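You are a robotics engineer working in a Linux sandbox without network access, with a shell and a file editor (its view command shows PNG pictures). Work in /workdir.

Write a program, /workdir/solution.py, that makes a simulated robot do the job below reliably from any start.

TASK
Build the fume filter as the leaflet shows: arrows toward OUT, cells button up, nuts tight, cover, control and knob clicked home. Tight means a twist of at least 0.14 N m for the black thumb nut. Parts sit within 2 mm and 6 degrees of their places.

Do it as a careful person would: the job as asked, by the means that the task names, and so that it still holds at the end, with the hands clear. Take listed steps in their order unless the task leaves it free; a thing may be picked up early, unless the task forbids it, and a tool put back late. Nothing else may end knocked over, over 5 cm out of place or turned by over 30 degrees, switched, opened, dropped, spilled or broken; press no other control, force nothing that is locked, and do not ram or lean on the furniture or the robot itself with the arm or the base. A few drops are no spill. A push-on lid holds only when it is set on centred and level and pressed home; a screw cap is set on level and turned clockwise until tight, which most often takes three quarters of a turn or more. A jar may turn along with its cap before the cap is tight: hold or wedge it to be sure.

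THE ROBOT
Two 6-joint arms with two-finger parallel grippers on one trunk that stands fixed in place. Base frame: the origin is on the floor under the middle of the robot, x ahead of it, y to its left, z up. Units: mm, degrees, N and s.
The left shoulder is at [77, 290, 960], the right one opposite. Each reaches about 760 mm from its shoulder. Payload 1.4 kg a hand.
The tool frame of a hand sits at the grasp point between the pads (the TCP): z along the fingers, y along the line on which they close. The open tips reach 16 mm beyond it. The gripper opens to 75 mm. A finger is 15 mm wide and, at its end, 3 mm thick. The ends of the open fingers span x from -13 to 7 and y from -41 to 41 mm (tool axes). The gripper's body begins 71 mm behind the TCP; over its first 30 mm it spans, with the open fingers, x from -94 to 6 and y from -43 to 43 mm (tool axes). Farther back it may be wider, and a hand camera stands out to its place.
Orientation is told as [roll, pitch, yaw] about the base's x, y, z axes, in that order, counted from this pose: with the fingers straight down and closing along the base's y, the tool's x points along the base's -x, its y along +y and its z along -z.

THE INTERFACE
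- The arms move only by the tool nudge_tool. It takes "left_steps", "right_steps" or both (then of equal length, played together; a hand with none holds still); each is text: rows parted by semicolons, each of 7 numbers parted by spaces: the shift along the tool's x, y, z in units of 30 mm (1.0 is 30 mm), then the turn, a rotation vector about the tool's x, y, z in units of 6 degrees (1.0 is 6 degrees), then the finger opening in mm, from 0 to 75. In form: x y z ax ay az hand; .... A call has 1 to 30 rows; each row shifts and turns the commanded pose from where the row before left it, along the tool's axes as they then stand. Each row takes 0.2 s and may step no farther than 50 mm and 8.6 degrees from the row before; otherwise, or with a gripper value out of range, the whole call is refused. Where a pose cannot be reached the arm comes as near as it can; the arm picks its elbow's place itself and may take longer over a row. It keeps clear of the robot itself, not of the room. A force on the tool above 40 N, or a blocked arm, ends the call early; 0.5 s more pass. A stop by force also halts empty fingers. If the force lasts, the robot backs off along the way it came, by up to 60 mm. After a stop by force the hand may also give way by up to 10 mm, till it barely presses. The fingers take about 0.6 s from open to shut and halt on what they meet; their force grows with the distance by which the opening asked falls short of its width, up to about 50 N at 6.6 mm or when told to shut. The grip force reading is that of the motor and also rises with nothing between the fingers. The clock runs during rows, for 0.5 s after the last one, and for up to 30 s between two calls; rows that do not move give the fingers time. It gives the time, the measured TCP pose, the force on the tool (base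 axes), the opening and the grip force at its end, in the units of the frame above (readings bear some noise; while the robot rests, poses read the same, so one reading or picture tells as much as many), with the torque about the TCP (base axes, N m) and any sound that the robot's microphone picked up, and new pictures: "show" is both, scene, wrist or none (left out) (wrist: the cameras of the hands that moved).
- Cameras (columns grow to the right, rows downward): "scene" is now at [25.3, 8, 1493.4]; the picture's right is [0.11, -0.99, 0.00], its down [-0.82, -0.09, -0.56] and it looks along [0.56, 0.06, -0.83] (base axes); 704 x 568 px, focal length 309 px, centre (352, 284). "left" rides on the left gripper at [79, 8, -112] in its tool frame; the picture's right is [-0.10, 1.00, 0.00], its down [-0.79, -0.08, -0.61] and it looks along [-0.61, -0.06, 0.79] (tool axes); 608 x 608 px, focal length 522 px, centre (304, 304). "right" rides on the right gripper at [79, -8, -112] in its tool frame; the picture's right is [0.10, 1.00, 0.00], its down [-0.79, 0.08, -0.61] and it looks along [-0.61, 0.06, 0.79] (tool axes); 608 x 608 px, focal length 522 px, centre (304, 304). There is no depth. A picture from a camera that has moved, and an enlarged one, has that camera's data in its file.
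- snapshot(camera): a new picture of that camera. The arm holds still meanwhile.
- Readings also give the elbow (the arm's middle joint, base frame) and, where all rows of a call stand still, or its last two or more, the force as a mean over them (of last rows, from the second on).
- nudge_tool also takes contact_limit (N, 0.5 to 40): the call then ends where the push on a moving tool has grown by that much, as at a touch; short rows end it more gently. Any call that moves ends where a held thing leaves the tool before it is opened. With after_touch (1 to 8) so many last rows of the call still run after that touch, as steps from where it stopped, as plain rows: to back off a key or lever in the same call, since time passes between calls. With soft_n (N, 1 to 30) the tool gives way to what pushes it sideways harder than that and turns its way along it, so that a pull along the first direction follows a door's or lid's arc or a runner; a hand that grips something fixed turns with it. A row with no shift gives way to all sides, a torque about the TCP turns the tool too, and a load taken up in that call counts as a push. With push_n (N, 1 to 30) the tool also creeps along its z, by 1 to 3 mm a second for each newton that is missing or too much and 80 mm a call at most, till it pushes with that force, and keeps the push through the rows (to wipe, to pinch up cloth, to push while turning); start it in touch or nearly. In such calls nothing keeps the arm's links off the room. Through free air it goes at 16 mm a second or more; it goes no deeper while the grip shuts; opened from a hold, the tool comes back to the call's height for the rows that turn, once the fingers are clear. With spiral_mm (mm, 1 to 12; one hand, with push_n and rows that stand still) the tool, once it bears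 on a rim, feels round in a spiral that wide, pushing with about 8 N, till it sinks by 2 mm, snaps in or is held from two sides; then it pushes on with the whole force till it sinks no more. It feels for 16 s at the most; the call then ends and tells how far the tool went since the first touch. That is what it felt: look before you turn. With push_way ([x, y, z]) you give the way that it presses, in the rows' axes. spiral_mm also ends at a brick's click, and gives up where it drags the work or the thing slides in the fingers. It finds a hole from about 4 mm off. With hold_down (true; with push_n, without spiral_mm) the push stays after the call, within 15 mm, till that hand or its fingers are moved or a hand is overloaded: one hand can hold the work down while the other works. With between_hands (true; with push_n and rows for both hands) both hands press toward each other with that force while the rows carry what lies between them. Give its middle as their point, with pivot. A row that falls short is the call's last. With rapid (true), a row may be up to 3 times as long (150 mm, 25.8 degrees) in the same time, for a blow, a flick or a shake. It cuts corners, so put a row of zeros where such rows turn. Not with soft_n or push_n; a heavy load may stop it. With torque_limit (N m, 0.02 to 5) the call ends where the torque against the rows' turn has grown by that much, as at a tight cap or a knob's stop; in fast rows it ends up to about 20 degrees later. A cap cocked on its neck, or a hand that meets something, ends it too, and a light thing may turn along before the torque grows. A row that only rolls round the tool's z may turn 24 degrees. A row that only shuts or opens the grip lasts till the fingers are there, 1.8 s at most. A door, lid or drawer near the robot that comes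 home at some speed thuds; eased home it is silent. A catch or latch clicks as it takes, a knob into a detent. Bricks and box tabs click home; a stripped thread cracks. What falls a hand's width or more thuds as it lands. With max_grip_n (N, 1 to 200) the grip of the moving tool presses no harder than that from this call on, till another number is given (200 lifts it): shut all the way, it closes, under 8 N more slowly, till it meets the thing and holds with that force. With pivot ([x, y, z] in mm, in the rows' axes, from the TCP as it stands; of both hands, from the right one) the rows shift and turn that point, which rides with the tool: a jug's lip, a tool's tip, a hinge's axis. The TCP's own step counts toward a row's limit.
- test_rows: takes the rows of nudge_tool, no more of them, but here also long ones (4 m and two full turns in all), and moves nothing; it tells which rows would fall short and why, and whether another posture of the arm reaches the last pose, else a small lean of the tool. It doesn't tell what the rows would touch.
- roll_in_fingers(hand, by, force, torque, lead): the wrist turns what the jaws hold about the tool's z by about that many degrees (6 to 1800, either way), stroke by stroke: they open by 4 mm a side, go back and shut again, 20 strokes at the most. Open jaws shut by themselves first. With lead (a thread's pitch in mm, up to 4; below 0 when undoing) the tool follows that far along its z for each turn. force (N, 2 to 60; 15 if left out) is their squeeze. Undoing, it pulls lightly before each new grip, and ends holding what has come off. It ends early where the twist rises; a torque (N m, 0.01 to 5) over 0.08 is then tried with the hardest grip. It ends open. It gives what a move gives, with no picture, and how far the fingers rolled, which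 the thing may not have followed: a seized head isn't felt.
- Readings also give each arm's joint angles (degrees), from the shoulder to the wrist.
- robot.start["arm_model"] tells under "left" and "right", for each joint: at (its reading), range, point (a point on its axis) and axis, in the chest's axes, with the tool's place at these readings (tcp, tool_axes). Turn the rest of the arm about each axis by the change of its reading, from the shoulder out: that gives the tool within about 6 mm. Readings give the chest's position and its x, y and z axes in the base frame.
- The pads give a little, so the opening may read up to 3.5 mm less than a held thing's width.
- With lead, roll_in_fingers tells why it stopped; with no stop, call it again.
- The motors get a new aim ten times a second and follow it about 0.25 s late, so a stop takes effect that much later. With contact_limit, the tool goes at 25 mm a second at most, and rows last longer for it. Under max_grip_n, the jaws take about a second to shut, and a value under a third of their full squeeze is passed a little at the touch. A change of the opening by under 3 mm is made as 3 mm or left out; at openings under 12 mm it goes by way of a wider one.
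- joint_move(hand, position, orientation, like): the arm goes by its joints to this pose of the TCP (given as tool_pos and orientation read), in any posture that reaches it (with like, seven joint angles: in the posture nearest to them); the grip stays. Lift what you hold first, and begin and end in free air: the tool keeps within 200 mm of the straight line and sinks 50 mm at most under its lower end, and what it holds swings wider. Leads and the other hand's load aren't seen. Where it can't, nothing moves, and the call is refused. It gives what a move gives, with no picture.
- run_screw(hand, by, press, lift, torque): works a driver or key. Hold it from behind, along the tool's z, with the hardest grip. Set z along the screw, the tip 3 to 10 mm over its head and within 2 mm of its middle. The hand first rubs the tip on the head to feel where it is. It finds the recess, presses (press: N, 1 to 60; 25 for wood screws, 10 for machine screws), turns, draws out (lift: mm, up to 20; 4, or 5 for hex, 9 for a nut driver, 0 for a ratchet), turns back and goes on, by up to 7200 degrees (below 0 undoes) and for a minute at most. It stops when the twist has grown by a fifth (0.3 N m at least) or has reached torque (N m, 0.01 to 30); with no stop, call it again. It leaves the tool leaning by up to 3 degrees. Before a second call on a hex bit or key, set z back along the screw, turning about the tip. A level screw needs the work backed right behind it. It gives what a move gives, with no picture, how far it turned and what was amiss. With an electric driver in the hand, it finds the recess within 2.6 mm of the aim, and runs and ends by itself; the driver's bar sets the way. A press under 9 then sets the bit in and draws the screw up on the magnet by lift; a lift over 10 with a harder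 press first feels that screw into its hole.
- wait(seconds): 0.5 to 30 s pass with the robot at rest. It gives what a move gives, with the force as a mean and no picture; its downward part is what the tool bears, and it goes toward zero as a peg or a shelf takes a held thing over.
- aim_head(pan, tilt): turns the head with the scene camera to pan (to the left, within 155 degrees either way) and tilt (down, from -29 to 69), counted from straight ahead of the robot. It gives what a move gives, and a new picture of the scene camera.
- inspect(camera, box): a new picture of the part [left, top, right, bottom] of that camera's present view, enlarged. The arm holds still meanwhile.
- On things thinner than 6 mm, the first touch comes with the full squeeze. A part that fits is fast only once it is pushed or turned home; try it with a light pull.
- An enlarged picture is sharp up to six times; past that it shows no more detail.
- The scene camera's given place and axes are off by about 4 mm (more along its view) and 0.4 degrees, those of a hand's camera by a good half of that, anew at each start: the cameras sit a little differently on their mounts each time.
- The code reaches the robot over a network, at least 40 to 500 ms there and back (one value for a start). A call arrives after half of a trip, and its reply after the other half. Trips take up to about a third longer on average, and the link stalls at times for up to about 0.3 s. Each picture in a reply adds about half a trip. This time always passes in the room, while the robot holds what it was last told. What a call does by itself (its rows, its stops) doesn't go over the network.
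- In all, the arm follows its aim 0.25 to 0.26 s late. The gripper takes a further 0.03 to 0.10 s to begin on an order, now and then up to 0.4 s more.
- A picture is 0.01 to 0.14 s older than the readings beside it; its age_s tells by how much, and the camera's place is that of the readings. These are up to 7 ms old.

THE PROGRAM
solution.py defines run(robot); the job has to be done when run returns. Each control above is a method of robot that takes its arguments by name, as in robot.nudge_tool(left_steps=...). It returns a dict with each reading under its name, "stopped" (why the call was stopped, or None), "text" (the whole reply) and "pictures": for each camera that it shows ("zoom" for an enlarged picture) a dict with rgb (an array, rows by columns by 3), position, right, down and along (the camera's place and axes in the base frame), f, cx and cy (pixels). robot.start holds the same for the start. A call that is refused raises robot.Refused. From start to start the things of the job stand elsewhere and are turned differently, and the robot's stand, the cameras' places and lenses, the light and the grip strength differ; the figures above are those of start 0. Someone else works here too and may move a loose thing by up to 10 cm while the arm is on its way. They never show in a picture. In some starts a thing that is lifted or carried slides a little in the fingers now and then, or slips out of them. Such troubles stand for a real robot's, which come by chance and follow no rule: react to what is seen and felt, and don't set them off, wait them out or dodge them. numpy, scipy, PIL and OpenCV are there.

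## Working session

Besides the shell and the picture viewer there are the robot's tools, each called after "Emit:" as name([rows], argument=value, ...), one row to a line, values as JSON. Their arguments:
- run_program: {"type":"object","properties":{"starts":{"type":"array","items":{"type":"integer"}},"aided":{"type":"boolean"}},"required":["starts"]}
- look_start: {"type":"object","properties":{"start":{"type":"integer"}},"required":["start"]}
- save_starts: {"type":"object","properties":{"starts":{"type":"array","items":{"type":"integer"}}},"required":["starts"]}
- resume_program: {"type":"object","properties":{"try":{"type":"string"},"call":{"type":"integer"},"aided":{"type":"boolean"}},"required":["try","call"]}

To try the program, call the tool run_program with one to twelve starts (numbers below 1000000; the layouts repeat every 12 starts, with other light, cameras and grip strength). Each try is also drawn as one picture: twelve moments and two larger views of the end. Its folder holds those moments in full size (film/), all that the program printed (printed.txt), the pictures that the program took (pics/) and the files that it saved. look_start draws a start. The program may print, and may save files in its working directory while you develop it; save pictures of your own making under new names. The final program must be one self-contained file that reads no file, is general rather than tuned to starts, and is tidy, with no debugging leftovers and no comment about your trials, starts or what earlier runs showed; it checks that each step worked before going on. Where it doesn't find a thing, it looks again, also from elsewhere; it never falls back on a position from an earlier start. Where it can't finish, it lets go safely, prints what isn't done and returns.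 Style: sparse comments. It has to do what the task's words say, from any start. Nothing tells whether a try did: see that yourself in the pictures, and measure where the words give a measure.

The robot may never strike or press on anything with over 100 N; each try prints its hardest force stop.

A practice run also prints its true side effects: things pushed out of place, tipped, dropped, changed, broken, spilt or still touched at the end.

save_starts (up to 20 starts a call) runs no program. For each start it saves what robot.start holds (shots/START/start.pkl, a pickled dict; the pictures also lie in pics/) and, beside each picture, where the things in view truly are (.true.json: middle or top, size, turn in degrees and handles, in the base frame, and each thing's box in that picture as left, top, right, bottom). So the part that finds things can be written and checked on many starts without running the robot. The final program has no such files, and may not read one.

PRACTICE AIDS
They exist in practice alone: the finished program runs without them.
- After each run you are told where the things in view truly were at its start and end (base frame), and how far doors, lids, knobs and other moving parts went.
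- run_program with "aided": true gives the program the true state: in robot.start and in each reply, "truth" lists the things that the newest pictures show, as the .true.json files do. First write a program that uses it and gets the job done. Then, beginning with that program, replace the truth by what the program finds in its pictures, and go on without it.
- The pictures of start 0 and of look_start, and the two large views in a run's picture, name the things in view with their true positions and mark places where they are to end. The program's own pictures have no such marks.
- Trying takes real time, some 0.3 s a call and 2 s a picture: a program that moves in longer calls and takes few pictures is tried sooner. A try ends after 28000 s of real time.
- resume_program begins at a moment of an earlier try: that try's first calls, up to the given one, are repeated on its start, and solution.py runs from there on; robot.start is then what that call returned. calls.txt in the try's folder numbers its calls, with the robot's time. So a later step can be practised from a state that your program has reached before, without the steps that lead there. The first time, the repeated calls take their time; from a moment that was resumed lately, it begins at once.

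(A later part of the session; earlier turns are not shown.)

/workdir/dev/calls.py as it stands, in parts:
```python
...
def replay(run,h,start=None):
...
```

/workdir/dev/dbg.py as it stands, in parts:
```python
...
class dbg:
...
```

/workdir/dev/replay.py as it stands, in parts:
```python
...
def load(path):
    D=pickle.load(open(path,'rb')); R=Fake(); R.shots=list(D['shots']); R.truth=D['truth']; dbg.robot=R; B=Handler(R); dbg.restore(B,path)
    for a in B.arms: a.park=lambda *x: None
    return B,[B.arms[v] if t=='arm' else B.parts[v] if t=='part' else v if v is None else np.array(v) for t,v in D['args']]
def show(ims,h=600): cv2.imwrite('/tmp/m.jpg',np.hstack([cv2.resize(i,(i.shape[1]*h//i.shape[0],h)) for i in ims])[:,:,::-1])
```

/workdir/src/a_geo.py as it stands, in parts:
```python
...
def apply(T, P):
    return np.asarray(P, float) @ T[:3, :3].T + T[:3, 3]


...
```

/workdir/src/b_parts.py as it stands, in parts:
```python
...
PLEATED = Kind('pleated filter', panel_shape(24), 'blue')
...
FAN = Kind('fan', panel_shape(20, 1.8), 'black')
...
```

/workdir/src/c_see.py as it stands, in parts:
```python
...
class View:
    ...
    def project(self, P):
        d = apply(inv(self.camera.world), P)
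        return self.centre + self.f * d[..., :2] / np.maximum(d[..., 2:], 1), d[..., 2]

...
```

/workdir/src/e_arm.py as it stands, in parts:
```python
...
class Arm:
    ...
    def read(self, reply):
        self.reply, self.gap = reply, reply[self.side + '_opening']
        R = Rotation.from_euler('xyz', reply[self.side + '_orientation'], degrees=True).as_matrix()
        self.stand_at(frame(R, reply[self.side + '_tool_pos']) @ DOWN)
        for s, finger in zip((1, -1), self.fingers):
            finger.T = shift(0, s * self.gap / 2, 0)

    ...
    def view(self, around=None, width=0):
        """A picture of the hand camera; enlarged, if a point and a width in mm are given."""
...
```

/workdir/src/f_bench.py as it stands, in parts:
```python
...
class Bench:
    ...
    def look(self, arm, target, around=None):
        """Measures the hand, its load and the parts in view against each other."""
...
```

```bash
cd /workdir; cat src/h_job.py; cat dev/dbg.py dev/x1.py dev/build.py dev/sum.sh dev/log.sh dev/replay.py dev/ed.py
```

```text
# ---------------------------------------------------------------- handling

def astray(A, B, point, slack):
    """How far a point that rides with the hand at A is to the side of its place at B, in shares of the slack
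    along and across the fingers' pads."""
    d, across = apply(A, point) - apply(B, point), B[:3, 1]
    return np.hypot(d @ np.cross(UP, across) / slack[0], d @ across / slack[1])


class Handler(Planner):
    def hover(self, arm, T):
        """Goes to the nearest free place behind T, from where the camera looks at it."""
        arm.travel(T @ shift(0, 0, max(self.floor - arm.lowest(T), 0) / T[2, 2]), self.floor)

    def settle(self, arm, goal, point, slack, tries=5):
        """Comes down on goal from free air, again and again till the point lands within the slack."""
        for k in range(tries):
            drop = max(self.floor - arm.lowest(goal), 24)
            if k or norm(arm.hand.T[:2, 3] - goal[:2, 3]) > 15:
                arm.travel(goal, self.floor, 4)
            arm.come_down(goal, drop)
            dbg.say('  settle', apply(arm.hand.T, point) - apply(goal, point), astray(arm.hand.T, goal, point, slack), arm.q - arm.joints(goal), arm.q.round(0))  #D
            if astray(arm.hand.T, goal, point, slack) < 1 + 0.15 * k:
                return True
        return False

    def land(self, arm, target, goal, point, slack, close=False):
        """Comes down on goal(), which the looks keep putting right, till a look finds the point within the slack."""
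        for k in range(5):
            self.settle(arm, goal(), point(), slack)
            self.look(arm, target, apply(arm.hand.T, point()) if close else None)
            miss = offset(goal(), arm.hand.T)
            dbg.say(' landed', miss, astray(arm.hand.T, goal(), point(), slack))  #D
            if astray(arm.hand.T, goal(), point(), slack) < 1.2 + 0.2 * k and norm(miss[3:]) < 2 + 0.5 * k:
                return
            arm.travel(goal(), self.floor, 4)
        raise Changed('the hand does not come to its place')

    def turn_to(self, arm, opening):
        """Gives the bench over to this arm."""
        for other in self.arms:
            if other is not arm and not other.parked:
                other.park(self.floor)
        arm.opening, arm.parked = min(opening, 75), False

    def take(self, part, plan):
        arm, grasp = plan.arm, plan.grasp
        self.turn_to(arm, plan.opening)

        def goal(lift=0):
            return raised(part.world @ grasp.T, lift)

        for _ in range(3):
            before = arm.joints(goal())
            self.hover(arm, goal())
            self.look(arm, part)
            if abs(arm.joints(goal()) - before).max() < 1.5:
                break
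        clear = apply(part.world, part.shape.corners)[:, 2].max() + 5 - arm.lowest(goal())
        self.land(arm, part, lambda: goal(clear), lambda: (0, 0, TIP), (2 if part.kind.is_round else 3.5, 1.8))
        if not arm.sink_to(goal()[2, 3], 2):
            raise Changed(f'the fingers do not get down beside the {part.kind.name}')
        dbg.say(' take', part.kind.name, offset(goal(), arm.hand.T))  #D
        arm.grip(0, part.kind.squeeze)
        dbg.say(' gap', arm.gap, grasp.width, arm.reply[arm.side + '_gripper_force'])  #D
        if not grasp.width - 4.5 < arm.gap < grasp.width + 2.5:
            arm.grip(plan.opening)
            raise Changed(f'the {part.kind.name} was not gripped')
        part.attach(arm.hand)
        arm.load, arm.held, arm.origin, part.seat, part.vouched = part, arm.gap, arm.hand.T, None, False
        part.T[1, 3] = inv(grasp.T)[1, 3]
        arm.anchor = part.T

    def let_go(self, arm, opening, parent=None):
        part, arm.load = arm.load, None
        part.attach(parent)
        arm.grip(opening)
        return part

    def put_down(self, arm, T, opening):
        part = arm.load
        self.hover(arm, T @ inv(part.T))
        self.settle(arm, raised(T @ inv(part.T), 10), (0, 0, TIP), (6, 6))
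        for _ in range(4):
            if not arm.sink_to(arm.hand.T[2, 3] - 8, 4):
                break
        arm.bear(arm.q, part.world[:3, 3], 0)
        self.let_go(arm, opening)
        part.T = resting(part.kind, levelled(part.T), *part.T[:2, 3], self.level)
        self.hover(arm, arm.hand.T)

    def unload(self, arm):
        """Sets whatever the hand holds on the nearest free place."""
        part, grasp = arm.load, Grasp(inv(arm.load.T), arm.held + 1, 0)
        options = [(rank + cost, T) for rank, T in self.places(part) if (cost := strain(arm, T @ grasp.T)) is not None]
        for _, T in sorted(options, key=lambda o: o[0]):
            if put := self.take_cost(arm, part, T, grasp):
                return self.put_down(arm, T, put[1])
        self.put_down(arm, arm.origin @ part.T, grasp.width + 9)

    def relocate(self, part, plan):
        self.take(part, plan)
        self.hover(plan.arm, plan.T @ inv(part.T))
        self.look(plan.arm, part)
        self.put_down(plan.arm, plan.T, plan.release)
        self.look(plan.arm, part)

    def unblock(self, part, avoid=(), depth=0):
        """Moves one of the parts that keep the hands from this one."""
        found, room = self.obstacles(part)
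        if not found or depth > 2:
            raise Failed(f'the {part.kind.name} cannot be reached')
        self.move_aside(found, list(avoid) + room, depth + 1)

    def move_aside(self, parts, avoid, depth=0):
        plans = [(plan, p) for p in parts if (plan := self.detour(p, None, avoid))]
        if not plans:
            return self.unblock(parts[0], avoid, depth)
        plan, part = min(plans, key=lambda o: o[0].cost)
        dbg.say('aside', part.kind.name, part.T[:3, 3], plan.T[:3, 3], plan.arm.side)  #D
        self.relocate(part, plan)

    # the base

    def site(self):
        for x in range(330, 430, 5):
            T = shift(x, -45, self.level) @ turn(2, -135)
            if self.room_at(apply(T, rect(150, 126, 0, r=6))).min() >= 5:
                break
        return T

    def track(self, site, n):
        x = offset(self.base.world, site)
        return [moved(self.base.world, x * np.repeat([t, t * t], 3)) for t in np.linspace(0, 1, n)]

    def bring_base(self):
        site = self.site()
        if norm(offset(self.base.T, site)) < 15:
            return
        way = [Node(T, shape=PLINTH) for T in self.track(site, 11)]
        while blockers := [p for p in self.loose() if min(gap(p, n) for n in way[2:]) < 10 or gap(p, way[-1]) < 20]:
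            self.move_aside(blockers, way)
        best = None
        for rough, arm, grasp in self.takes(self.base, self.base.T):
            costs = [strain(arm, n.T @ grasp.T) for n in way[::2]]
            if None not in costs and (take := self.take_cost(arm, self.base, self.base.T, grasp)):
                cost = grasp.cost + take[0] + max(costs)
                if best is None or cost < best.cost:
                    best = SimpleNamespace(cost=cost, arm=arm, grasp=grasp, opening=take[1])
        if best is None:
            raise Failed('the base cannot be reached')
        arm = best.arm
        dbg.say('drag', arm.side, best.cost, site[:3, 3])  #D
        self.take(self.base, best)
        arm.glide([arm.joints(T @ inv(self.base.T)) for T in self.track(site, 16)])
        self.let_go(arm, best.opening)
        self.base.T = resting(BASE, turn(2, bearing(self.base.T[:3, 0])), *self.base.T[:2, 3], self.level)
        self.hover(arm, arm.hand.T)
        self.look(arm, self.base)

    # seating

    def fetch(self, step):
        """Takes a part for the step with a grip that can seat it, setting it down once on the way if need be."""
        for _ in range(8):
            if self.stale:
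                self.survey()
            parts = [p for p in self.parts if p.kind is step.kind and p.parent and p.seat is None]
            parts = parts or self.loose(step.kind)
            if not parts:
                raise Changed(f'no {step.kind.name} is to be seen')
            plans = [(plan.cost, plan, p) for p in parts if (plan := self.direct(p, p.world, step))]
            if not plans or min(o[0] for o in plans) > 7:
                plans += [(plan.cost + 1, plan, p) for p in parts if (plan := self.detour(p, step))]
            if not plans:
                self.unblock(parts[0])
                continue
            _, plan, part = min(plans, key=lambda o: o[0])
            dbg.say('fetch' if hasattr(plan, 'seat') else 'stage', part.kind.name, part.T[:3, 3], plan.arm.side, plan.cost, plan.grasp.width, angle((part.world @ plan.grasp.T)[:3, 2], -UP))  #D
            if hasattr(plan, 'seat'):
                self.take(part, plan)
                return part, plan
            self.relocate(part, plan)
        raise Failed(f'the {step.kind.name} cannot be brought to its place')

    def insert(self, arm, part, step, plan):
        """One try at bringing the held part down into its seat. Tells whether it is there."""
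        def goal(lift=0):
            return raised(self.base.world @ plan.seat, lift) @ inv(part.T)

        def foot():
            return apply(part.T, (0, 0, part.shape.low[2] * plan.seat[2, 2]))

        def height():
            return arm.hand.T[2, 3] - goal(plan.lift)[2, 3]

        def rep(t): dbg.say('   ' + t, offset(self.base.world @ plan.seat, part.world), backward(arm.sign, arm.aim) - arm.q, arm.reply.get(arm.side + '_mean force'))  #D
        self.hover(arm, goal())
        self.look(arm, part)
        self.land(arm, part, lambda: goal(step.entry + 4), foot, (1.4, 0.7) if part.kind in PANELS else (0.9, 0.9), True)
        dbg.mark(self, 'lined')  #D
        arm.sounds, stalled = '', np.inf
        while not arm.sink_to(goal(plan.lift)[2, 3], 1) and step.grip + 1.5 < height() < stalled - 2:
            stalled = height()
            rep('stall')  #D
            arm.seek(3)
            rep('seek')  #D
        rep('down')  #D
        if height() > step.grip + 3.5:
            return False
        if plan.lift:
            if height() < -2:
                arm.rise(-height())
            return True
        start = arm.hand.T
        for force in range(5, 31 if step.grip else 6, 5):
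            arm.bear(arm.q, part.world[:3, 3], force)
            rep(f'press {force}')  #D
            if 'snap' in arm.sounds or norm(offset(start, arm.hand.T)[:2]) > 4:
                break
        arm.bear(arm.q, part.world[:3, 3], 0)
        view = self.look(arm, part, part.world[:3, 3])
        rep('seen')  #D
        return self.sits(view, part, plan.seat, self.parts + arm.body()) and ('snap' in arm.sounds or not step.clicks)

    def set_in(self, step):
        part, plan = self.fetch(step)
        arm, seat = plan.arm, plan.seat
        if not any(self.insert(arm, part, step, plan) for _ in range(3)):
            raise Changed(f'the {part.kind.name} does not go in')
        self.let_go(arm, plan.grasp.width + 6, self.base)
        part.T = seat
        self.hover(arm, arm.hand.T)
        home = self.sits(self.look(arm, self.base), part, seat, self.parts + arm.body())
        dbg.seat(self, part, seat)  #D
        if not home:
            raise Changed(f'the {part.kind.name} is not home')
        part.seat = seat
        return part

    def tighten(self, nut):
        """Runs the nut down in half turns. The hand presses down meanwhile, so that the base does not turn along."""
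        def centre():
            return apply(self.base.world, (*nut.seat[:2, 3], 70 + TIP))

        def effort(arm):
            costs = [strain(arm, arm.upright(centre(), a), 30) for a in (-95, 0, 95)]
            return np.inf if None in costs else sum(costs)

        arm, idle = min(self.arms, key=effort), [0.1]
        if effort(arm) == np.inf:
            raise Failed('the nut is out of reach')
        self.turn_to(arm, 38)
        self.hover(arm, arm.upright(centre(), 95))
        self.look(arm, self.base)
        self.land(arm, self.base, lambda: raised(arm.upright(centre(), 95), 24), lambda: (0, 0, TIP), (2, 2))
        if not arm.sink_to(centre()[2], 2):
            raise Changed('the fingers do not get down beside the nut')
        for _ in range(20):
            arm.grip(0, 50)
            if abs(arm.gap - 21) > 2.5:
                raise Changed('the nut was not gripped')
            try:
                arm.twist(np.r_[centre()[:2], arm.hand.T[2, 3] - 3], -95, 6.5, 11, torque_limit=0.1)
                idle.append(arm.torque(1))
                dbg.say('  stroke', idle[-1], arm.hand.T[:3, 3] - centre(), nut.seat[2, 3])  #D
                nut.seat = raised(nut.seat, max(NUT_HOME - nut.seat[2, 3], -0.53))
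            except Changed as e:
                dbg.say('  stop', e, arm.q[5])  #D
                if abs(arm.gap - 21) > 2.5:
                    raise
                if arm.wring(np.median(idle) + 0.24) > np.median(idle) + 0.19:
                    break
            arm.grip(38)
            arm.twist(centre(), 95, 7.9)
            self.look(arm, self.base)
        else:
            raise Changed('the nut does not get tight')
        arm.grip(38)
        self.hover(arm, arm.hand.T)
        nut.seat, nut.T = None, frame(nut.seat[:3, :3], (*nut.seat[:2, 3], NUT_HOME))
        seat = nut.T
        self.look(arm, self.base)
        dbg.seat(self, nut, seat)  #D
        nut.seat = seat

    def recover(self):
        for arm in self.arms:
            if arm.load and arm.gap < arm.held - 3:
                self.parts.remove(arm.load)
                arm.load = None
            if not arm.load and not arm.parked and arm.opening < arm.gap - 3:
                arm.relax()
                arm.grip(arm.gap + 8)
            if not arm.parked and arm.lowest(arm.hand.T) < self.floor - 4:
                arm.rise(self.floor - arm.lowest(arm.hand.T))
            if arm.load:
                self.unload(arm)
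        self.survey()

    def attempt(self, action, *arguments):
        for _ in range(8):
            try:
                return action(*arguments)
            except Changed as change:
                dbg.say('CHANGED', change)  #D
                self.recover()
        raise Failed('too many tries')

    def begin(self):
        for arm in self.arms:
            arm.wake()
        self.survey()

    def build(self):
        self.begin()
        self.attempt(self.bring_base)
        for step in STEPS:
            part = self.attempt(self.set_in, step)
            if step.kind is NUT:
                self.attempt(self.tighten, part)
            dbg.mark(self)  #D
        for arm in self.arms:
            arm.park(self.floor)
import pickle, time, traceback, os
np.set_printoptions(precision=1, suppress=True, linewidth=200)
NAMES={'filter base':BASE,'filter grille':GRILLE,'dust filter':DUST,'pleated filter':PLEATED,'carbon cartridge':CARBON,'filter fan':FAN,'filter hood':HOOD,'damper ring':RING,'battery cell':CELL,'black thumb nut':NUT,'cell cover':COVER,'speed control':CONTROL,'speed knob':KNOB}
class Rec:
    def __init__(s, robot):
        s.robot = robot; s.start = robot.start; s.Refused = robot.Refused; s.n = 0; s.last = robot.start; s.truth = robot.start.get('truth'); s.calls = []; s.shots = []
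    def __getattr__(s, name):
        f = getattr(s.robot, name)
        def call(**kw):
            r = f(**kw); s.n += 1
            if 'time_s' in r: s.last = r
            if r.get('truth'): s.truth = r['truth']
            if r.get('pictures'): s.shots.append({c: {**p, 'rgb': cv2.imencode('.jpg', p['rgb'], [1, 97, cv2.IMWRITE_JPEG_SAMPLING_FACTOR, cv2.IMWRITE_JPEG_SAMPLING_FACTOR_444])[1]} for c, p in r['pictures'].items()})
            s.calls.append((name, kw, {k: v for k, v in r.items() if k not in ('pictures',)}))
            extra = [l for l in r['text'].split('\n') if not l.startswith(('left_', 'right_', 'time_s', 'chest', 'head pan', 'stops so far', 'left joints', 'right joints'))]
            if extra and name not in ('snapshot', 'inspect', 'aim_head'): dbg.say('   >', name, ' | '.join(extra)[:400])
            return r
        return call
class dbg:
    f = None; robot = None; k = 0; t0 = time.time(); base = 0
    @classmethod
    def say(c, *a):
        if c.f is None: c.f = open('log.txt', 'w')
        print('%4d %5.0f' % (c.robot.n + c.base, c.robot.last['time_s']) if c.robot else '', *[('%.2f' % v if isinstance(v, float) else v) for v in a], file=c.f, flush=True)
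    @staticmethod
    def overlay(v, nodes, others):
        im = (255 * (v.rgb / 255.) ** .7).astype(np.uint8)
        for nd in nodes:
            E = v.contour(nd, others)
            if not len(E): continue
            _, u, n, _ = v.normals(nd, E)
            for a, b in zip(u, n):
                t = np.array([b[1], -b[0]]) * 1.2
                cv2.line(im, tuple(((a - t) * 16).astype(int).tolist()), tuple(((a + t) * 16).astype(int).tolist()), (255, 255, 0), 1, cv2.LINE_AA, 4)
        return im
    @classmethod
    def save(c, name, im):
        cv2.imwrite('%s_%04d.jpg' % (name, c.robot.n + c.base), im[:, :, ::-1], [1, 88])
    @classmethod
    def survey(c, B, v):
        c.save('s', c.overlay(v, B.parts, B.parts)); c.say('survey level', B.level, 'missing', [k.name for k in B.missing()], 'real %.0f' % (time.time() - c.t0))
    @classmethod
    def look(c, B, arm, views, seen, others, support, prior):
        c.save('l', np.hstack([c.overlay(v, seen, others) for v in views]))
        c.say('  look', arm.side[0], offset(prior[arm.hand], arm.hand.T), ' '.join('%s:%.2f%s' % (p.kind.name[:4], s[0], '' if norm(offset(prior[p], p.T)) < 2 else offset(prior[p], p.T)) for p, s in support.items()))
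    @classmethod
    def seat(c, B, part, seat):
        msg = ''
        T = c.robot.truth or []
        b = [t for t in T if t['name'] == 'filter base']
        if b:
            W = shift(*b[0]['centre'][:2], 740) @ turn(2, b[0]['yaw']); m = [t for t in T if NAMES.get(t['name']) is part.kind]
            if m:
                t = min(m, key=lambda t: norm(apply(inv(W), t['centre']) - seat[:3, 3]))
                msg = ('true', apply(inv(W), t['centre']), 'yaw', t['yaw'] - b[0]['yaw'], 'tilt', t['tilt'], t['foot_top_z'])
        c.say('SEAT', part.kind.name, seat[:3, 3], offset(seat, inv(B.base.world) @ part.world), *msg, 'real %.0f' % (time.time() - c.t0))
    @classmethod
    def state(c, B):
        ref = lambda p: None if p.parent is None else 'base' if p.parent is B.base else [a.hand for a in B.arms].index(p.parent)
        skip = ('robot', 'hand', 'fingers', 'camera', 'load', 'wide', 'reply')
        return dict(parts=[(p.kind.name, ref(p), {k: v for k, v in vars(p).items() if k not in ('kind', 'parent', 'shape')}) for p in B.parts],
                    arms=[({k: v for k, v in vars(a).items() if k not in skip}, a.camera.T, a.hand.T, [f.T for f in a.fingers]) for a in B.arms],
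                    rest={k: v for k, v in vars(B).items() if k not in ('robot', 'arms', 'parts', 'base')})
    @classmethod
    def mark(c, B, tag=''):
        pickle.dump(c.state(B), open('m_%04d.pkl' % (c.robot.n + c.base), 'wb')); c.say('MARK', tag)
    @classmethod
    def restore(c, B, path):
        S = pickle.load(open(path, 'rb')); S = S.get('S', S); kinds = {k.name: k for k in KIT}; B.parts = []; c.base = int(path[-8:-4])
        for name, ref, v in S['parts']:
            p = Part(kinds[name], None); vars(p).update(v); B.parts.append(p)
            if p.kind is BASE: B.base = p
        for p, (_, ref, _) in zip(B.parts, S['parts']):
            p.parent = None if ref is None else B.base if ref == 'base' else B.arms[ref].hand
            if ref in (0, 1): B.arms[ref].load = p
        for a, (v, C, H, F) in zip(B.arms, S['arms']):
            vars(a).update(v); a.camera.T = C; a.hand.T = H
            for f, T in zip(a.fingers, F): f.T = T
        vars(B).update(S['rest'])
def recorded(f, tag):
    def g(B, *a, **kw):
        S = dbg.state(B); n = dbg.robot.n + dbg.base; dbg.robot.shots = []
        args = [('arm', B.arms.index(x)) if x in B.arms else ('part', B.parts.index(x)) if x in B.parts else ('v', x) for x in [tuple(v) if isinstance(v, np.ndarray) and v.ndim == 1 else v.tolist() if isinstance(v, np.ndarray) else v for v in a]]
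        try: return f(B, *a, **kw)
        finally: pickle.dump(dict(S=S, args=args, kw=kw, shots=dbg.robot.shots, truth=dbg.robot.truth), open('%s_%04d.pkl' % (tag, n + 1 if tag == 'k' else dbg.robot.n + dbg.base), 'wb'))
    return g
def run(robot):
    Bench.look = recorded(Bench.look, 'k'); Bench.survey = recorded(Bench.survey, 'v')
    dbg.robot = robot = Rec(robot)
    if robot.start['time_s'] > 1:
        robot.start = {**pickle.load(open('/workdir/shots/0/start.pkl', 'rb')), **{k: v for k, v in robot.start.items() if k != 'pictures'}}
    try: go(robot)
    except Exception: dbg.say(traceback.format_exc()); print(traceback.format_exc()[-300:])
    finally: pickle.dump(robot.calls, open('calls.pkl', 'wb'))
def go(robot):
    Handler(robot).build()
import sys,glob
src=''.join(open(f).read().rstrip('\n')+'\n\n\n' for f in sorted(glob.glob('/workdir/src/*.py')))
if len(sys.argv)>1: src=src.replace('def run(robot)','def real_run(robot)')+open('/workdir/dev/dbg.py').read()+open(sys.argv[1]).read()
else: src=''.join(l for l in src.splitlines(True) if not l.rstrip().endswith('#D')).rstrip('\n')+'\n'
open('/workdir/solution.py','w').write(src)
#!/bin/bash
# usage: sum.sh runNNN [extra grep]   short log of every start of a run
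for d in /workdir/runs/${1}_start*; do echo "== $(basename $d)"; grep -E "CHANGED|Failed|Error|aside|stage|SEAT|stall|missing \['|tight|${2:-zzzz}" $d/log.txt | sed 's/\.0,/,/g; s/\.0\]/]/g; s/  */ /g; s/; the commanded.*//; s/real .*//; s/SEAT \([a-z ]*\)\[[^]]*\]/S \1/' | cut -c1-${W:-125}; done
#!/bin/bash
# usage: log.sh [run-suffix] [from-call] [grep -v pattern]
d=$(ls -d /workdir/runs/*${1} | tail -1); echo $d
awk -v a=${2:-0} '$1+0>=a || $1+0==0' $d/log.txt | grep -Ev "${3:-  look}" | cut -c1-${W:-170}
# exec this; B,args=load('runs/x/k_0108.pkl'); B.look(*args)
import sys,pickle,json,time,glob; sys.path.insert(0,'/workdir/dev')
for f in sorted(glob.glob('/workdir/src/*.py')): exec(open(f).read())
exec(open('/workdir/dev/dbg.py').read())
START=pickle.load(open('/workdir/shots/0/start.pkl','rb'))
class Fake:
    start=START; n=0; last={'time_s':0}; truth=None
    def nxt(s,**k): return {'pictures':{c:{**p,'rgb':cv2.imdecode(p['rgb'],1)} for c,p in s.shots.pop(0).items()}}
    snapshot=inspect=aim_head=nxt
dbg.f=sys.stdout; OUT=[]; dbg.save=classmethod(lambda c,n,im: OUT.append(im))
def load(path):
    D=pickle.load(open(path,'rb')); R=Fake(); R.shots=list(D['shots']); R.truth=D['truth']; dbg.robot=R; B=Handler(R); dbg.restore(B,path)
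    for a in B.arms: a.park=lambda *x: None
    return B,[B.arms[v] if t=='arm' else B.parts[v] if t=='part' else v if v is None else np.array(v) for t,v in D['args']]
def show(ims,h=600): cv2.imwrite('/tmp/m.jpg',np.hstack([cv2.resize(i,(i.shape[1]*h//i.shape[0],h)) for i in ims])[:,:,::-1])
def sub(path, *pairs):
    path='/workdir/'+path; s=open(path).read()
    for a,b in zip(pairs[::2],pairs[1::2]):
        assert s.count(a)==1,(path,a,s.count(a)); s=s.replace(a,b)
    open(path,'w').write(s)
def cut(path, a, b, new):
    path='/workdir/'+path; s=open(path).read(); assert s.count(a)==1,(a,s.count(a)); i=s.index(a); j=s.index(b,i+1) if b else len(s)
    open(path,'w').write(s[:i]+new+s[j:])
```

```bash
cd /workdir; ls -la --time-style=full-iso runs/034_start*/log.txt runs/033_start*/log.txt; for d in runs/034_start*; do ls -lt --time-style=full-iso $d/*.jpg | tail -1; grep -o "real [0-9]*" $d/log.txt | tail -1; tail -1 $d/log.txt | cut -c1-100; done; df -h /workdir | tail -1; du -sh runs; nproc; free -m
```

```text
-rw-r--r-- 1 agent agent 131655 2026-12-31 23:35:40.870911754 +0000 runs/034_start0/log.txt
-rw-r--r-- 1 agent agent  92177 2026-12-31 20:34:20.582145421 +0000 runs/034_start1/log.txt
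-rw-r--r-- 1 agent agent  47970 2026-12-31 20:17:28.439845501 +0000 runs/034_start3/log.txt
-rw-r--r-- 1 agent agent 116238 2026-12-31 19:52:38.696951194 +0000 runs/034_start0/s_0016.jpg
real 13405
5758  7480 MARK 
-rw-r--r-- 1 agent agent 128342 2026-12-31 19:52:37.985382092 +0000 runs/034_start1/s_0016.jpg
real 2525

-rw-r--r-- 1 agent agent 105553 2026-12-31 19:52:35.671214770 +0000 runs/034_start3/s_0016.jpg
real 1513

/dev/vda        252G  3.9G   78G   5% /
2.0G	runs
2
               total        used        free      shared  buff/cache   available
Mem:            3984         322        3685          13         200        3662
Swap:              0           0           0ls: cannot access 'runs/033_start*/log.txt': No such file or directory
```

```bash
cd /workdir; W=150 dev/sum.sh 034 | head -120
```

```text
== 034_start0
 16 16 aside speed control [417. -77.1 744.8] [ 440. -335. 744.8] right
 25 36 CHANGED the speed control is not where it was
 33 47 aside speed control [445.4 -31.7 744.8] [ 440. -335. 744.8] right
 95 148 CHANGED the base is not where it was
 141 218 S grille  [-0.1 -0. -0.1 -0.2 -0.1 -0.2] true [-59.1 10.6 31. ] yaw 0.00 tilt 0 [746, 796] 
 141 218 stage grille [697.6 118.4 759.8] left 8.71 10.00 40.96
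 240 396 stall [-0.5 -1.8 28.9 -0.7 -0.7 -0.7] [-0.3 2.9 2.1 -3.4 -0.7 -0.4] [1.28, -2.49, 12]
 276 476 stall [-0.4 0. 29.4 -0.4 -0.4 -0.1] [-0.2 3.1 2.7 -4.4 -0.7 -0.4] [1.18, -1.57, 13.19]
 341 614 CHANGED the hand does not come to its place
 398 699 S grille  [-0.2 -0. -0.3 -0.2 0.2 -0.4] true [59.8 9.2 31. ] yaw 0.00 tilt 0 [746, 796] 
 430 756 stall [ 3.3 -2.9 19.5 -0.5 -0.6 -0. ] [-0.2 2.4 2.4 -2.9 -0.7 -0.5] [2.26, -1.43, 11.13]
 477 852 stall [-2.4 2.7 18.4 0.4 0.6 -0. ] [-0.1 2.8 1.6 -3.2 -0.5 -0.7] [1.54, -1.5, 11.57]
 486 863 S dust filter  [-0.1 -0. -0.6 -0.2 -0.2 -0.3] true [-45.7 9.4 31. ] yaw 0.00 tilt 0 [746, 796] 
 486 863 stage pleated filter [574.8 234. 759.8] left 8.45 24.00 9.99
 548 985 S pleated filter  [-0.1 -0. -0. -0.4 -0.2 -0.3] true [-23. 10. 31.] yaw 180.00 tilt 0 [746, 796] 
 575 1026 S carbon cartridge  [-0.3 -0. 0. -0.3 0.1 0.2] true [ 0.3 9.9 31. ] yaw 0.00 tilt 0 [746, 796] 
 598 1061 stall [ 7. -7.6 19. -1.6 -1.4 0.5] [-0.2 2.3 2.2 -1.4 -0.6 -0.6] [0.99, -1.61, 8.94]
 657 1178 S carbon cartridge  [ 0.2 -0. 0.6 -0.3 -0. -0.2] true [19.5 9.9 31. ] yaw 0.00 tilt 0 [746, 796] 
 657 1178 stage fan [571.1 299.4 759.8] left 7.83 20.00 9.97
 730 1318 CHANGED the hand does not come to its place
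 801 1432 S fan  [-0. 0. 0. -0.3 0. -0.1] true [40.7 10.6 31. ] yaw 180.00 tilt 0 [746, 796] 
 838 1492 S cell  [-0. 0.4 0.4 -0.6 0.2 -0. ] true [-29.2 -46.4 24. ] yaw 77.00 tilt 0 [746, 781] 
 884 1572 S cell  [ 0.2 0.2 -1.3 -0.2 0.1 -0. ] true [-54.7 -46.9 24. ] yaw 104.00 tilt 0 [746, 781] 
 920 1630 S cell cover  [-0.1 0.2 -0.5 0.2 -0. 0.5] true [-42.7 -46.6 33. ] yaw 180.00 tilt 0 [761, 785] 
 962 1694 S speed control  [ 0. 0.1 -0.4 -0.1 -0.5 -0.3] 
1009 1767 S hood  [-0.1 0.4 0.2 0.8 0.1 -0.1] true [-0.4 9.2 50. ] yaw 0.00 tilt 0 [767, 814] 
1069 1856 S damper ring  [ 0.1 0.3 -0. -0. 0. 0. ] true [-0.3 53.1 65. ] yaw 52.00 tilt 0 [801, 809] 
1102 1902 S damper ring  [ 0.2 0.1 -0.8 0. 0.1 -0. ] true [ 0.3 -32.6 65. ] yaw 44.00 tilt 0 [801, 809] 
1140 1957 S thumb nut  [-0.2 -0. 0.5 0.2 -0.1 0. ] true [-0.3 51.7 81. ] yaw 6.00 tilt 0 [814, 827] 
2336 3395 CHANGED the nut does not get tight
3492 4752 S thumb nut  [ 0.1 0.2 -0.6 -1.4 0.5 0.8] true [-0.2 52.6 75. ] yaw -7.00 tilt 0 [808, 821] 
3535 4813 S thumb nut  [ 0.1 -0.1 -0.2 0. 0. 0. ] true [ 0.2 -32. 81. ] yaw -7.00 tilt 0 [814, 827] 
4616 6130 CHANGED the nut does not get tight
5718 7411 S thumb nut  [-0.6 0.3 -0.9 -0.4 0.6 0.3] true [ 1. -31.9 75. ] yaw -20.00 tilt 0 [808, 821] 
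5746 7464 stall [-0.2 0.4 5.8 -0.3 0. 0.1] [-0.2 2.8 1.5 -3.4 -0.6 -0.4] [-0.84, 0.73, 9.79]
5758 7480 S knob  [-0.1 0.1 0.8 0.2 0.2 -0. ] 
== 034_start1
 16 14 aside knob [410.5 -77. 745. ] [ 485. -320. 745.] right
 48 71 aside cell [468. 38.2 755. ] [410. 130. 755.] left
 145 223 S grille  [-0.1 -0. 0.2 -0.3 -0.3 -0.1] true [-59.8 9.9 31. ] yaw 0.00 tilt 0 [746, 796] 
 145 223 aside carbon cartridge [587.5 179.9 763. ] [440. 325. 763.] left
 175 269 stage grille [731.1 235.4 763. ] left 8.82 10.00 53.02
 251 396 stall [-0.3 -0.7 18.6 0.1 -0.1 0. ] [-0.3 1.7 1.8 -2.2 -0.7 -0.5] [0.94, -1.53, 7.98]
 263 411 S grille  [ 0.1 -0. 0.4 -0.5 0.3 0.1] true [59.8 10.6 31. ] yaw 0.00 tilt 0 [746, 796] 
 294 456 S dust filter  [-0.1 -0. -0.6 -0.2 -0.3 0. ] true [-44.9 10.1 31. ] yaw 0.00 tilt 0 [746, 796] 
 294 456 stage pleated filter [590.2 382.4 763. ] left 8.87 24.00 20.04
 348 556 stall [ 4. -2.4 19.6 -0.9 -0.9 0.5] [-0.1 1.7 1.3 -1.2 -0.4 -0.4] [0.26, -0.23, 4.17]
 352 577 stall [ 9.9 -8.2 18.1 -4.7 -6.2 0. ] [ 0.1 1.2 1.2 -2.1 0. 0.1] [1.01, -0.25, 6.13]
 372 618 S pleated filter  [ 0.1 -0.1 -0.3 -0.2 0. 0.1] true [-22.3 9.3 31. ] yaw 180.00 tilt 0 [746, 796] 
 401 660 S carbon cartridge  [-0.2 -0.1 -0. -0.2 -0.1 0.4] true [ 1. 9.2 31. ] yaw 1.00 tilt 0 [746, 796] 
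 429 700 S carbon cartridge  [-0.1 -0. 0.5 -0.3 0.2 -0. ] true [19.5 9.9 31. ] yaw 0.00 tilt 0 [746, 796] 
 429 700 stage fan [539.6 305.7 763. ] left 7.05 20.00 9.92
 497 828 stall [ 3.3 -3.5 21.2 -1. -0.9 0.1] [-0.2 1.7 1.2 -1.1 -0.6 -0.4] [0.15, -0.09, 4.59]
 525 883 S fan  [-0.1 -0. -0.1 -0.8 -0. -0.1] true [40.7 9.2 31. ] yaw 180.00 tilt 0 [746, 796] 
 568 959 S cell  [ 0. 0.3 0.3 -0.4 0.1 -0. ] true [-28.5 -47.1 24. ] yaw 55.00 tilt 0 [746, 781] 
 614 1033 S cell  [ 0.1 0.3 1. -0.5 -0.1 -0. ] true [-55.4 -46.2 24. ] yaw 129.00 tilt 0 [746, 781] 
 658 1103 S cell cover  [-0.1 0. -0.3 0.4 -0.2 0.1] true [-42. -47.4 33. ] yaw 0.00 tilt 0 [761, 785] 
 702 1188 stall [-1.5 0.4 3.3 0.7 0.6 0. ] [-0.2 2.4 1. -2.4 -0.2 -0.3] [-1.37, 0.66, 8.21]
 718 1222 S speed control  [ 0.2 0. -1.1 0.1 0.3 -0. ] 
 763 1289 S hood  [-0.7 0.1 0.9 -1.6 0.1 0.1] true [-0.4 9.2 50. ] yaw 0.00 tilt 0 [767, 814] 
 793 1332 S damper ring  [-0. -0.4 -0.6 0. 0. 0. ] true [ 0.4 52.3 65. ] yaw 86.00 tilt 0 [801, 809] 
 842 1403 S damper ring  [ 0.1 0. -1.3 -0. 0. -0. ] true [ 1. -31.9 65. ] yaw 50.00 tilt 0 [801, 809] 
 954 1547 CHANGED the thumb nut does not go in
1059 1686 CHANGED the thumb nut does not go in
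1113 1767 S thumb nut  [ 0.1 0.1 -2.2 -0.1 -0.2 0. ] true [ 0.1 51.4 81. ] yaw 64.00 tilt 0 [814, 827] 
1113 1767 CHANGED the thumb nut is not home
1241 1928 CHANGED the thumb nut does not go in
1355 2076 CHANGED the thumb nut does not go in
1412 2158 CHANGED the hand does not come to its place
1528 2309 CHANGED the hand does not come to its place
1646 2462 CHANGED the thumb nut does not go in
 raise Failed('too many tries')
<run_path>.Failed: too many tries
== 034_start3
 16 18 aside damper ring [390.5 -26.9 739.3] [ 425. -215. 739.3] right
 44 78 aside speed control [ 384.1 -141.9 745.3] [ 485. -260. 745.3] right
 70 125 aside damper ring [ 514.8 -120.4 739.3] [ 515. -185. 739.3] right
 175 326 S grille  [ 0.1 -0. -0.7 -0.2 -0.1 -0.1] true [-58.5 10.2 31. ] yaw 0.00 tilt 0 [746, 796] 
 175 326 stage grille [675.5 150.3 760.3] left 5.95 10.00 44.99
 244 452 S grille  [-0.1 -0. -0.6 -0.3 0. -0.7] true [60.3 9.6 31. ] yaw -1.00 tilt 0 [746, 796] 
 275 505 S dust filter  [-0. -0. -0.3 -0.4 -0.2 -0.2] true [-44.4 10. 31. ] yaw 0.00 tilt 0 [746, 796] 
 275 505 stage pleated filter [531.1 359.6 760.3] left 6.54 24.00 9.98
 337 635 S pleated filter  [ 0. -0.1 0.2 -0.4 0. 0. ] true [-22.5 10.3 31. ] yaw 180.00 tilt 0 [746, 796] 
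 372 699 S carbon cartridge  [ 0.1 -0. 0.6 -0.2 -0. 0.1] true [ 0.9 10.6 31. ] yaw 0.00 tilt 0 [746, 796] 
 372 699 stage carbon cartridge [676.9 194.7 760.3] left 6.14 15.00 45.01
 432 809 S carbon cartridge  [-0.2 -0. 0.7 -0.2 -0.4 -0.4] true [19.3 10.3 31. ] yaw 0.00 tilt 0 [746, 796] 
 432 809 stage fan [599.6 263.8 760.3] left 8.61 20.00 19.98
 496 943 S fan  [-0.1 -0. 0.4 -0.1 -0. 0.6] true [41.2 10.6 31. ] yaw 181.00 tilt 0 [746, 796] 
 537 1024 S cell  [ 0.2 0.2 -0.4 -0.1 0.5 0. ] true [-28.4 -46.9 24. ] yaw 81.00 tilt 0 [746, 781] 
 583 1115 S cell  [ 0.2 0.3 0.7 -0.3 0. -0. ] true [-55.3 -46.4 24. ] yaw 132.00 tilt 0 [746, 781] 
 630 1205 S cell cover  [-0.2 0.1 -0.2 0.2 -0.2 0.1] true [-41.8 -45.9 33. ] yaw 180.00 tilt 0 [761, 785] 
 664 1274 stall [0.5 0.8 4. 0.2 0.4 0.1] [-0.3 2.6 1.1 -2.4 -0.5 -0.5] [-1.69, 0.29, 8.29]
 693 1339 stall [ 0.2 0.3 3.9 -0.1 0.1 0.2] [-0.2 2.6 1. -2.4 -0.5 -0.1] [-0.58, 1.24, 8.92]
 719 1398 stall [-0.4 0.7 3.7 -0.3 -0.2 0.2] [-0.4 2.6 1. -2.4 -0.6 -0.4] [-1.44, 0.08, 8.39]
 729 1414 CHANGED the speed control does not go in
 784 1527 stall [ 0.6 0.2 4.3 -0. 0.3 -0. ] [-0.2 2.6 1.1 -2.5 -0.5 -0.3] [-1.2, 0.33, 8.56]
 799 1565 CHANGED the base is not where it was
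 819 1603 survey level 735.32 missing ['knob', 'thumb nut'] 
 822 1615 CHANGED the speed control is not where it was
 830 1624 survey level 735.32 missing ['knob', 'damper ring', 'thumb nut'] 
 833 1636 CHANGED the carbon cartridge is not where it was
 841 1645 survey level 735.32 missing ['knob', 'damper ring', 'thumb nut'] 
 844 1657 CHANGED the pleated filter is not where it was
 852 1666 survey level 735.32 missing ['knob', 'damper ring', 'thumb nut'] 
 855 1678 CHANGED the fan is not where it was
 863 1687 survey level 735.32 missing ['knob', 'damper ring', 'thumb nut'] 
 866 1698 CHANGED the carbon cartridge is not where it was
 873 1706 survey level 735.32 missing ['knob', 'damper ring', 'thumb nut'] 
 876 1718 CHANGED the grille is not where it was
 884 1726 survey level 735.32 missing ['knob', 'damper ring', 'thumb nut'] 
 raise Failed('too many tries')
<run_path>.Failed: too many tries
```

```bash
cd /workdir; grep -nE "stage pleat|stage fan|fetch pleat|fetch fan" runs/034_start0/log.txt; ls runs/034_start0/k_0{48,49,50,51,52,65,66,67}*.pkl
cat > /tmp/a.py <<'E'
exec(open('/workdir/dev/replay.py').read())
def topview(view,T,z=25,w=16,d=28,s=8):
    x,y=np.meshgrid(np.arange(-w*s,w*s)/s,np.arange(-d*s,d*s)/s)
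    u,_=view.project(apply(T,np.dstack([x,-y,np.full(x.shape,z)])))
    return cv2.remap(view.rgb,u.astype(np.float32),None,cv2.INTER_CUBIC)
ims=[]
for f in sorted(glob.glob('/workdir/runs/034_start0/k_*.pkl')):
    n=int(f[-8:-4])
    if not (486<n<550 or 657<n<700): continue
    B,args=load(f); dbg.f=open('/dev/null','w')
    try: v=B.look(*args)
    except Changed: continue
    p=args[1]
    if p.kind in (PLEATED,FAN): ims.append(topview(v,p.world)); print(n,p.kind.name)
show(ims[:6]+ims[-3:],360)
E
python /tmp/a.py
```

```text
250: 486   863 stage pleated filter [574.8 234.  759.8] left 8.45 24.00 9.99
260: 511   919 fetch pleated filter [439.4 353.4 759.8] left 4.11 24.00 10.01
352: 657  1178 stage fan [571.1 299.4 759.8] left 7.83 20.00 9.97
362: 683  1234 fetch fan [438.9 367.3 759.8] left 4.27 20.00 19.99
396: 752  1350 fetch fan [442.3 158.7 759.8] left 1.78 20.00 20.00
runs/034_start0/k_0486.pkl
runs/034_start0/k_0489.pkl
runs/034_start0/k_0491.pkl
runs/034_start0/k_0498.pkl
runs/034_start0/k_0511.pkl
runs/034_start0/k_0515.pkl
runs/034_start0/k_0517.pkl
runs/034_start0/k_0525.pkl
runs/034_start0/k_0657.pkl
runs/034_start0/k_0660.pkl
runs/034_start0/k_0662.pkl
runs/034_start0/k_0669.pkl
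489 pleated filter
491 pleated filter
498 pleated filter
511 pleated filter
515 pleated filter
517 pleated filter
525 pleated filter
532 pleated filter
540 pleated filter
660 fan
662 fan
669 fan
683 fan
687 fan
690 fan
697 fanls: cannot access 'runs/034_start0/k_050*.pkl': No such file or directory
ls: cannot access 'runs/034_start0/k_067*.pkl': No such file or directory
```

View /tmp/m.jpg

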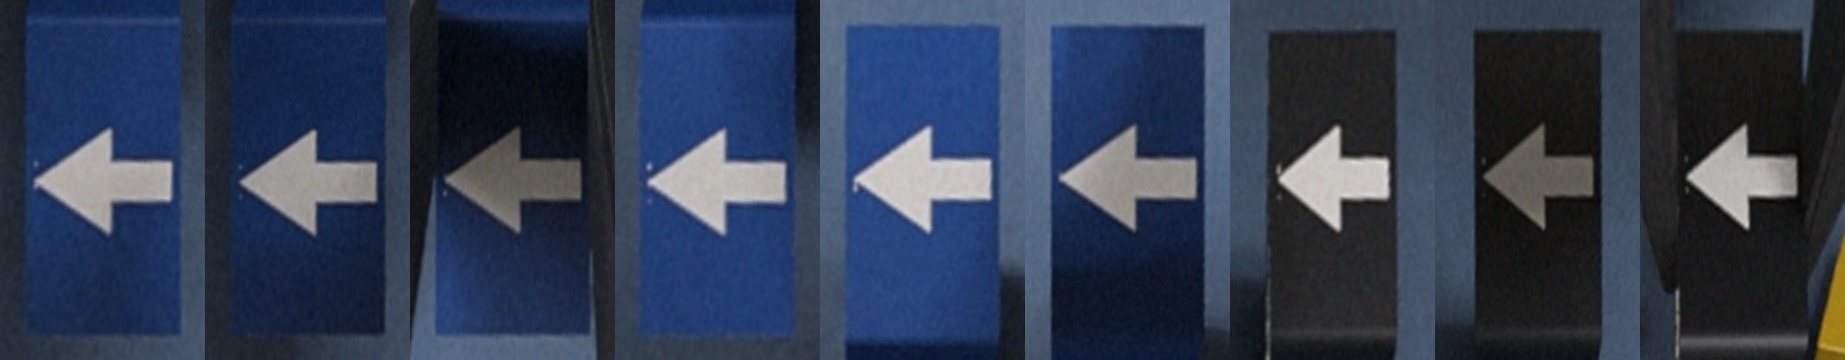

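```bash
cd /workdir; for d in runs/014_start*; do echo $d $(ls -l --time-style=+%T $d | awk 'NR>1{print $6}' | sort | sed -n '1p;$p'); done; grep -l -E "left the|slipp|leaves|lost" runs/*/log.txt | while read f; do echo $f; grep -E -B4 "left the|slipp|leaves|lost" $f | cut -c1-220 | head -12; done
```

```text
runs/014_start12 00:00:00 16:46:46
runs/014_start13 00:00:00 16:46:46
runs/014_start14 00:00:00 16:46:56
runs/014_start15 00:00:00 16:47:07
runs/014_start16 00:00:00 16:46:46
runs/014_start17 00:00:00 16:46:46
runs/014_start18 00:00:00 16:47:06
runs/014_start19 00:00:00 16:47:06
runs/014_start20 00:00:00 16:46:56
runs/014_start21 00:00:00 16:46:55
runs/014_start22 00:00:00 16:47:02
runs/014_start23 00:00:00 16:46:56
runs/019_start0/log.txt
 241   495   settle [-0.5  2.2 -1.3] 1.17 [-0.2 -0.1  0.5 -0.5  0.  -0.5] [  4.  32. 103.  23.  89.  -1.]
 244   502   settle [-0.6  0.5 -1. ] 0.28 [-0.1 -0.   0.3 -0.3 -0.   0.2] [  4.  32. 103.  23.  89.  -0.]
 245   504  take carbon cartridge [-1.3 -0.3 -0.4  0.1  0.  -0.3]
 247   506  gap 14.20 15.00 18.50
 248   508    > nudge_tool stopped in row 6 (left hand): the held thing left the tool; the commanded pose is now the measured one
runs/025_start0/log.txt
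 138   259   look r [ 0.7 -0.9  0.7  0.2  0.2  0. ] hood:0.41[ 1.9  0.6 -0.  -0.  -0.   0.7] cell:0.92 knob:0.92 damp:0.97 damp:0.97 spee:0.81 thum:0.87[-2.   1.7  0.  -0.  -0.  -0. ] thum:0.83
 140   264   settle [ 0.5 -0.8 -1.1] 0.27 [-0.2  0.2 -0.  -0.2 -0.1  0.1] [ 13.  38. 100.  41.  97.  73.]
 141   266  take cell cover [-2.2  1.1 -1.  -0.   0.2  0.1]
 143   269  gap 26.60 27.00 26.30
 144   271    > nudge_tool stopped in row 6 (right hand): the held thing left the tool; the commanded pose is now the measured one
runs/029_start0/log.txt
 323   596    turn -90 [  3.8 -14.4   3.4] [6.17, 0.4, 0.21] [0.04, -0.09, 0.1] j6lag 2.1 20.80
 326   598    truth [('base', [432.0, -52.0, 780.0], -139.0, 0), ('ring', [466.0, -91.0, 805.0], -125.0, 0), (' nut', [466.0, -91.0, 815.0], 98.0, 0)]
 328   606    back 90 [ 1.4 -2.   4.2] [6.01, 3.47, -0.76] [-0.04, 0.02, -0.03] j6lag -0.4 41.90
 330   609    shut 90 [-0.9 -2.6  4. ] [5.32, 2.8, 0.07] [-0.03, 0.02, -0.01] j6lag 0.0 20.40
 331   613    > nudge_tool stopped in row 13 (right hand): the held thing left the tool; the commanded pose is now the measured one
 331   613 CHANGED stopped in row 13 (right hand): the held thing left the tool; the commanded pose is now the measured one
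runs/030_start0/log.txt
 285   524    turned q6 90.3 [ 3.3 -0.7 -2.1] [5.64, 1.5, 0.77] tz 0.07 j6lag 0.9 21.30
 290   534   look r [-0.  -0.1 -0.2  0.1  0.   0. ] base:0.67 hood:0.54 cell:0.87 thum:0.85
 290   534    truth [('base', [431.0, -44.0, 780.0], -133.0, 0), (' nut', [468.0, -79.0, 815.0], -20.0, 0)]
 291   535    back 74.3 q6 -87.7 [ 0.2 -1.2 -1.8] [6.25, 3.72, -0.84] tz -0.07 j6lag -0.3 38.20
 294   545    > nudge_tool stopped in row 26 (right hand): the held thing left the tool; the commanded pose is now the measured one
--
 381   619    tight q6 2.5 [ 7.7  2.3 -7.1] [1.5, 0.62, 18.93] tz 0.26 j6lag 3.0 19.20
 382   619    truth [('base', [430.0, -44.0, 780.0], -134.0, 0), (' nut', [467.0, -80.0, 815.0], -87.0, 0)]
 386   623    tight q6 8.5 [ 9.5  1.6 -7. ] [-1.22, -0.38, 18.48] tz 0.03 j6lag 1.5 17.80
 387   623    truth [('base', [430.0, -44.0, 780.0], -134.0, 0), (' nut', [467.0, -80.0, 815.0], -87.0, 0)]
 389   625    > nudge_tool stopped in row 1 (right hand): the held thing left the tool; the commanded pose is now the measured one
runs/031_start0/log.txt
 370   604   look l [ 0.1  0.  -0.9 -0.   0.  -0. ] base:0.76 cell:0.77 knob:0.89 damp:0.94 damp:0.97 thum:0.69 gril:0.64[ 1.5  0.1 -1.8  0.1  0.3  0.1]
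 371   604   look l [ 0. -0.  0.  0. -0.  0.] gril:0.73
 371   604    seen [-2.3  2.   1.4 -0.5  1.1 -0.9] [ 0.1 -0.2  0.4 -0.2  0.1 -0. ] [0.67, -0.92, 0.38]
 375   611   look l [ 0.   0.7 -0.2 -0.   0.1  0. ] base:0.62 hood:0.53[ 2.3 -2.8  0.   0.  -0.   0.4] cell:0.85 knob:0.80 damp:0.90 damp:0.91 spee:0.62 thum:0.80 thum:0.80[ 2.  -1.4 -0.   0.   0.  -0. ] gril:0.78
 378   616    > nudge_tool stopped in row 6 (left hand): the held thing left the tool; the commanded pose is now the measured one
 378   616 CHANGED stopped in row 6 (left hand): the held thing left the tool; the commanded pose is now the measured one
```

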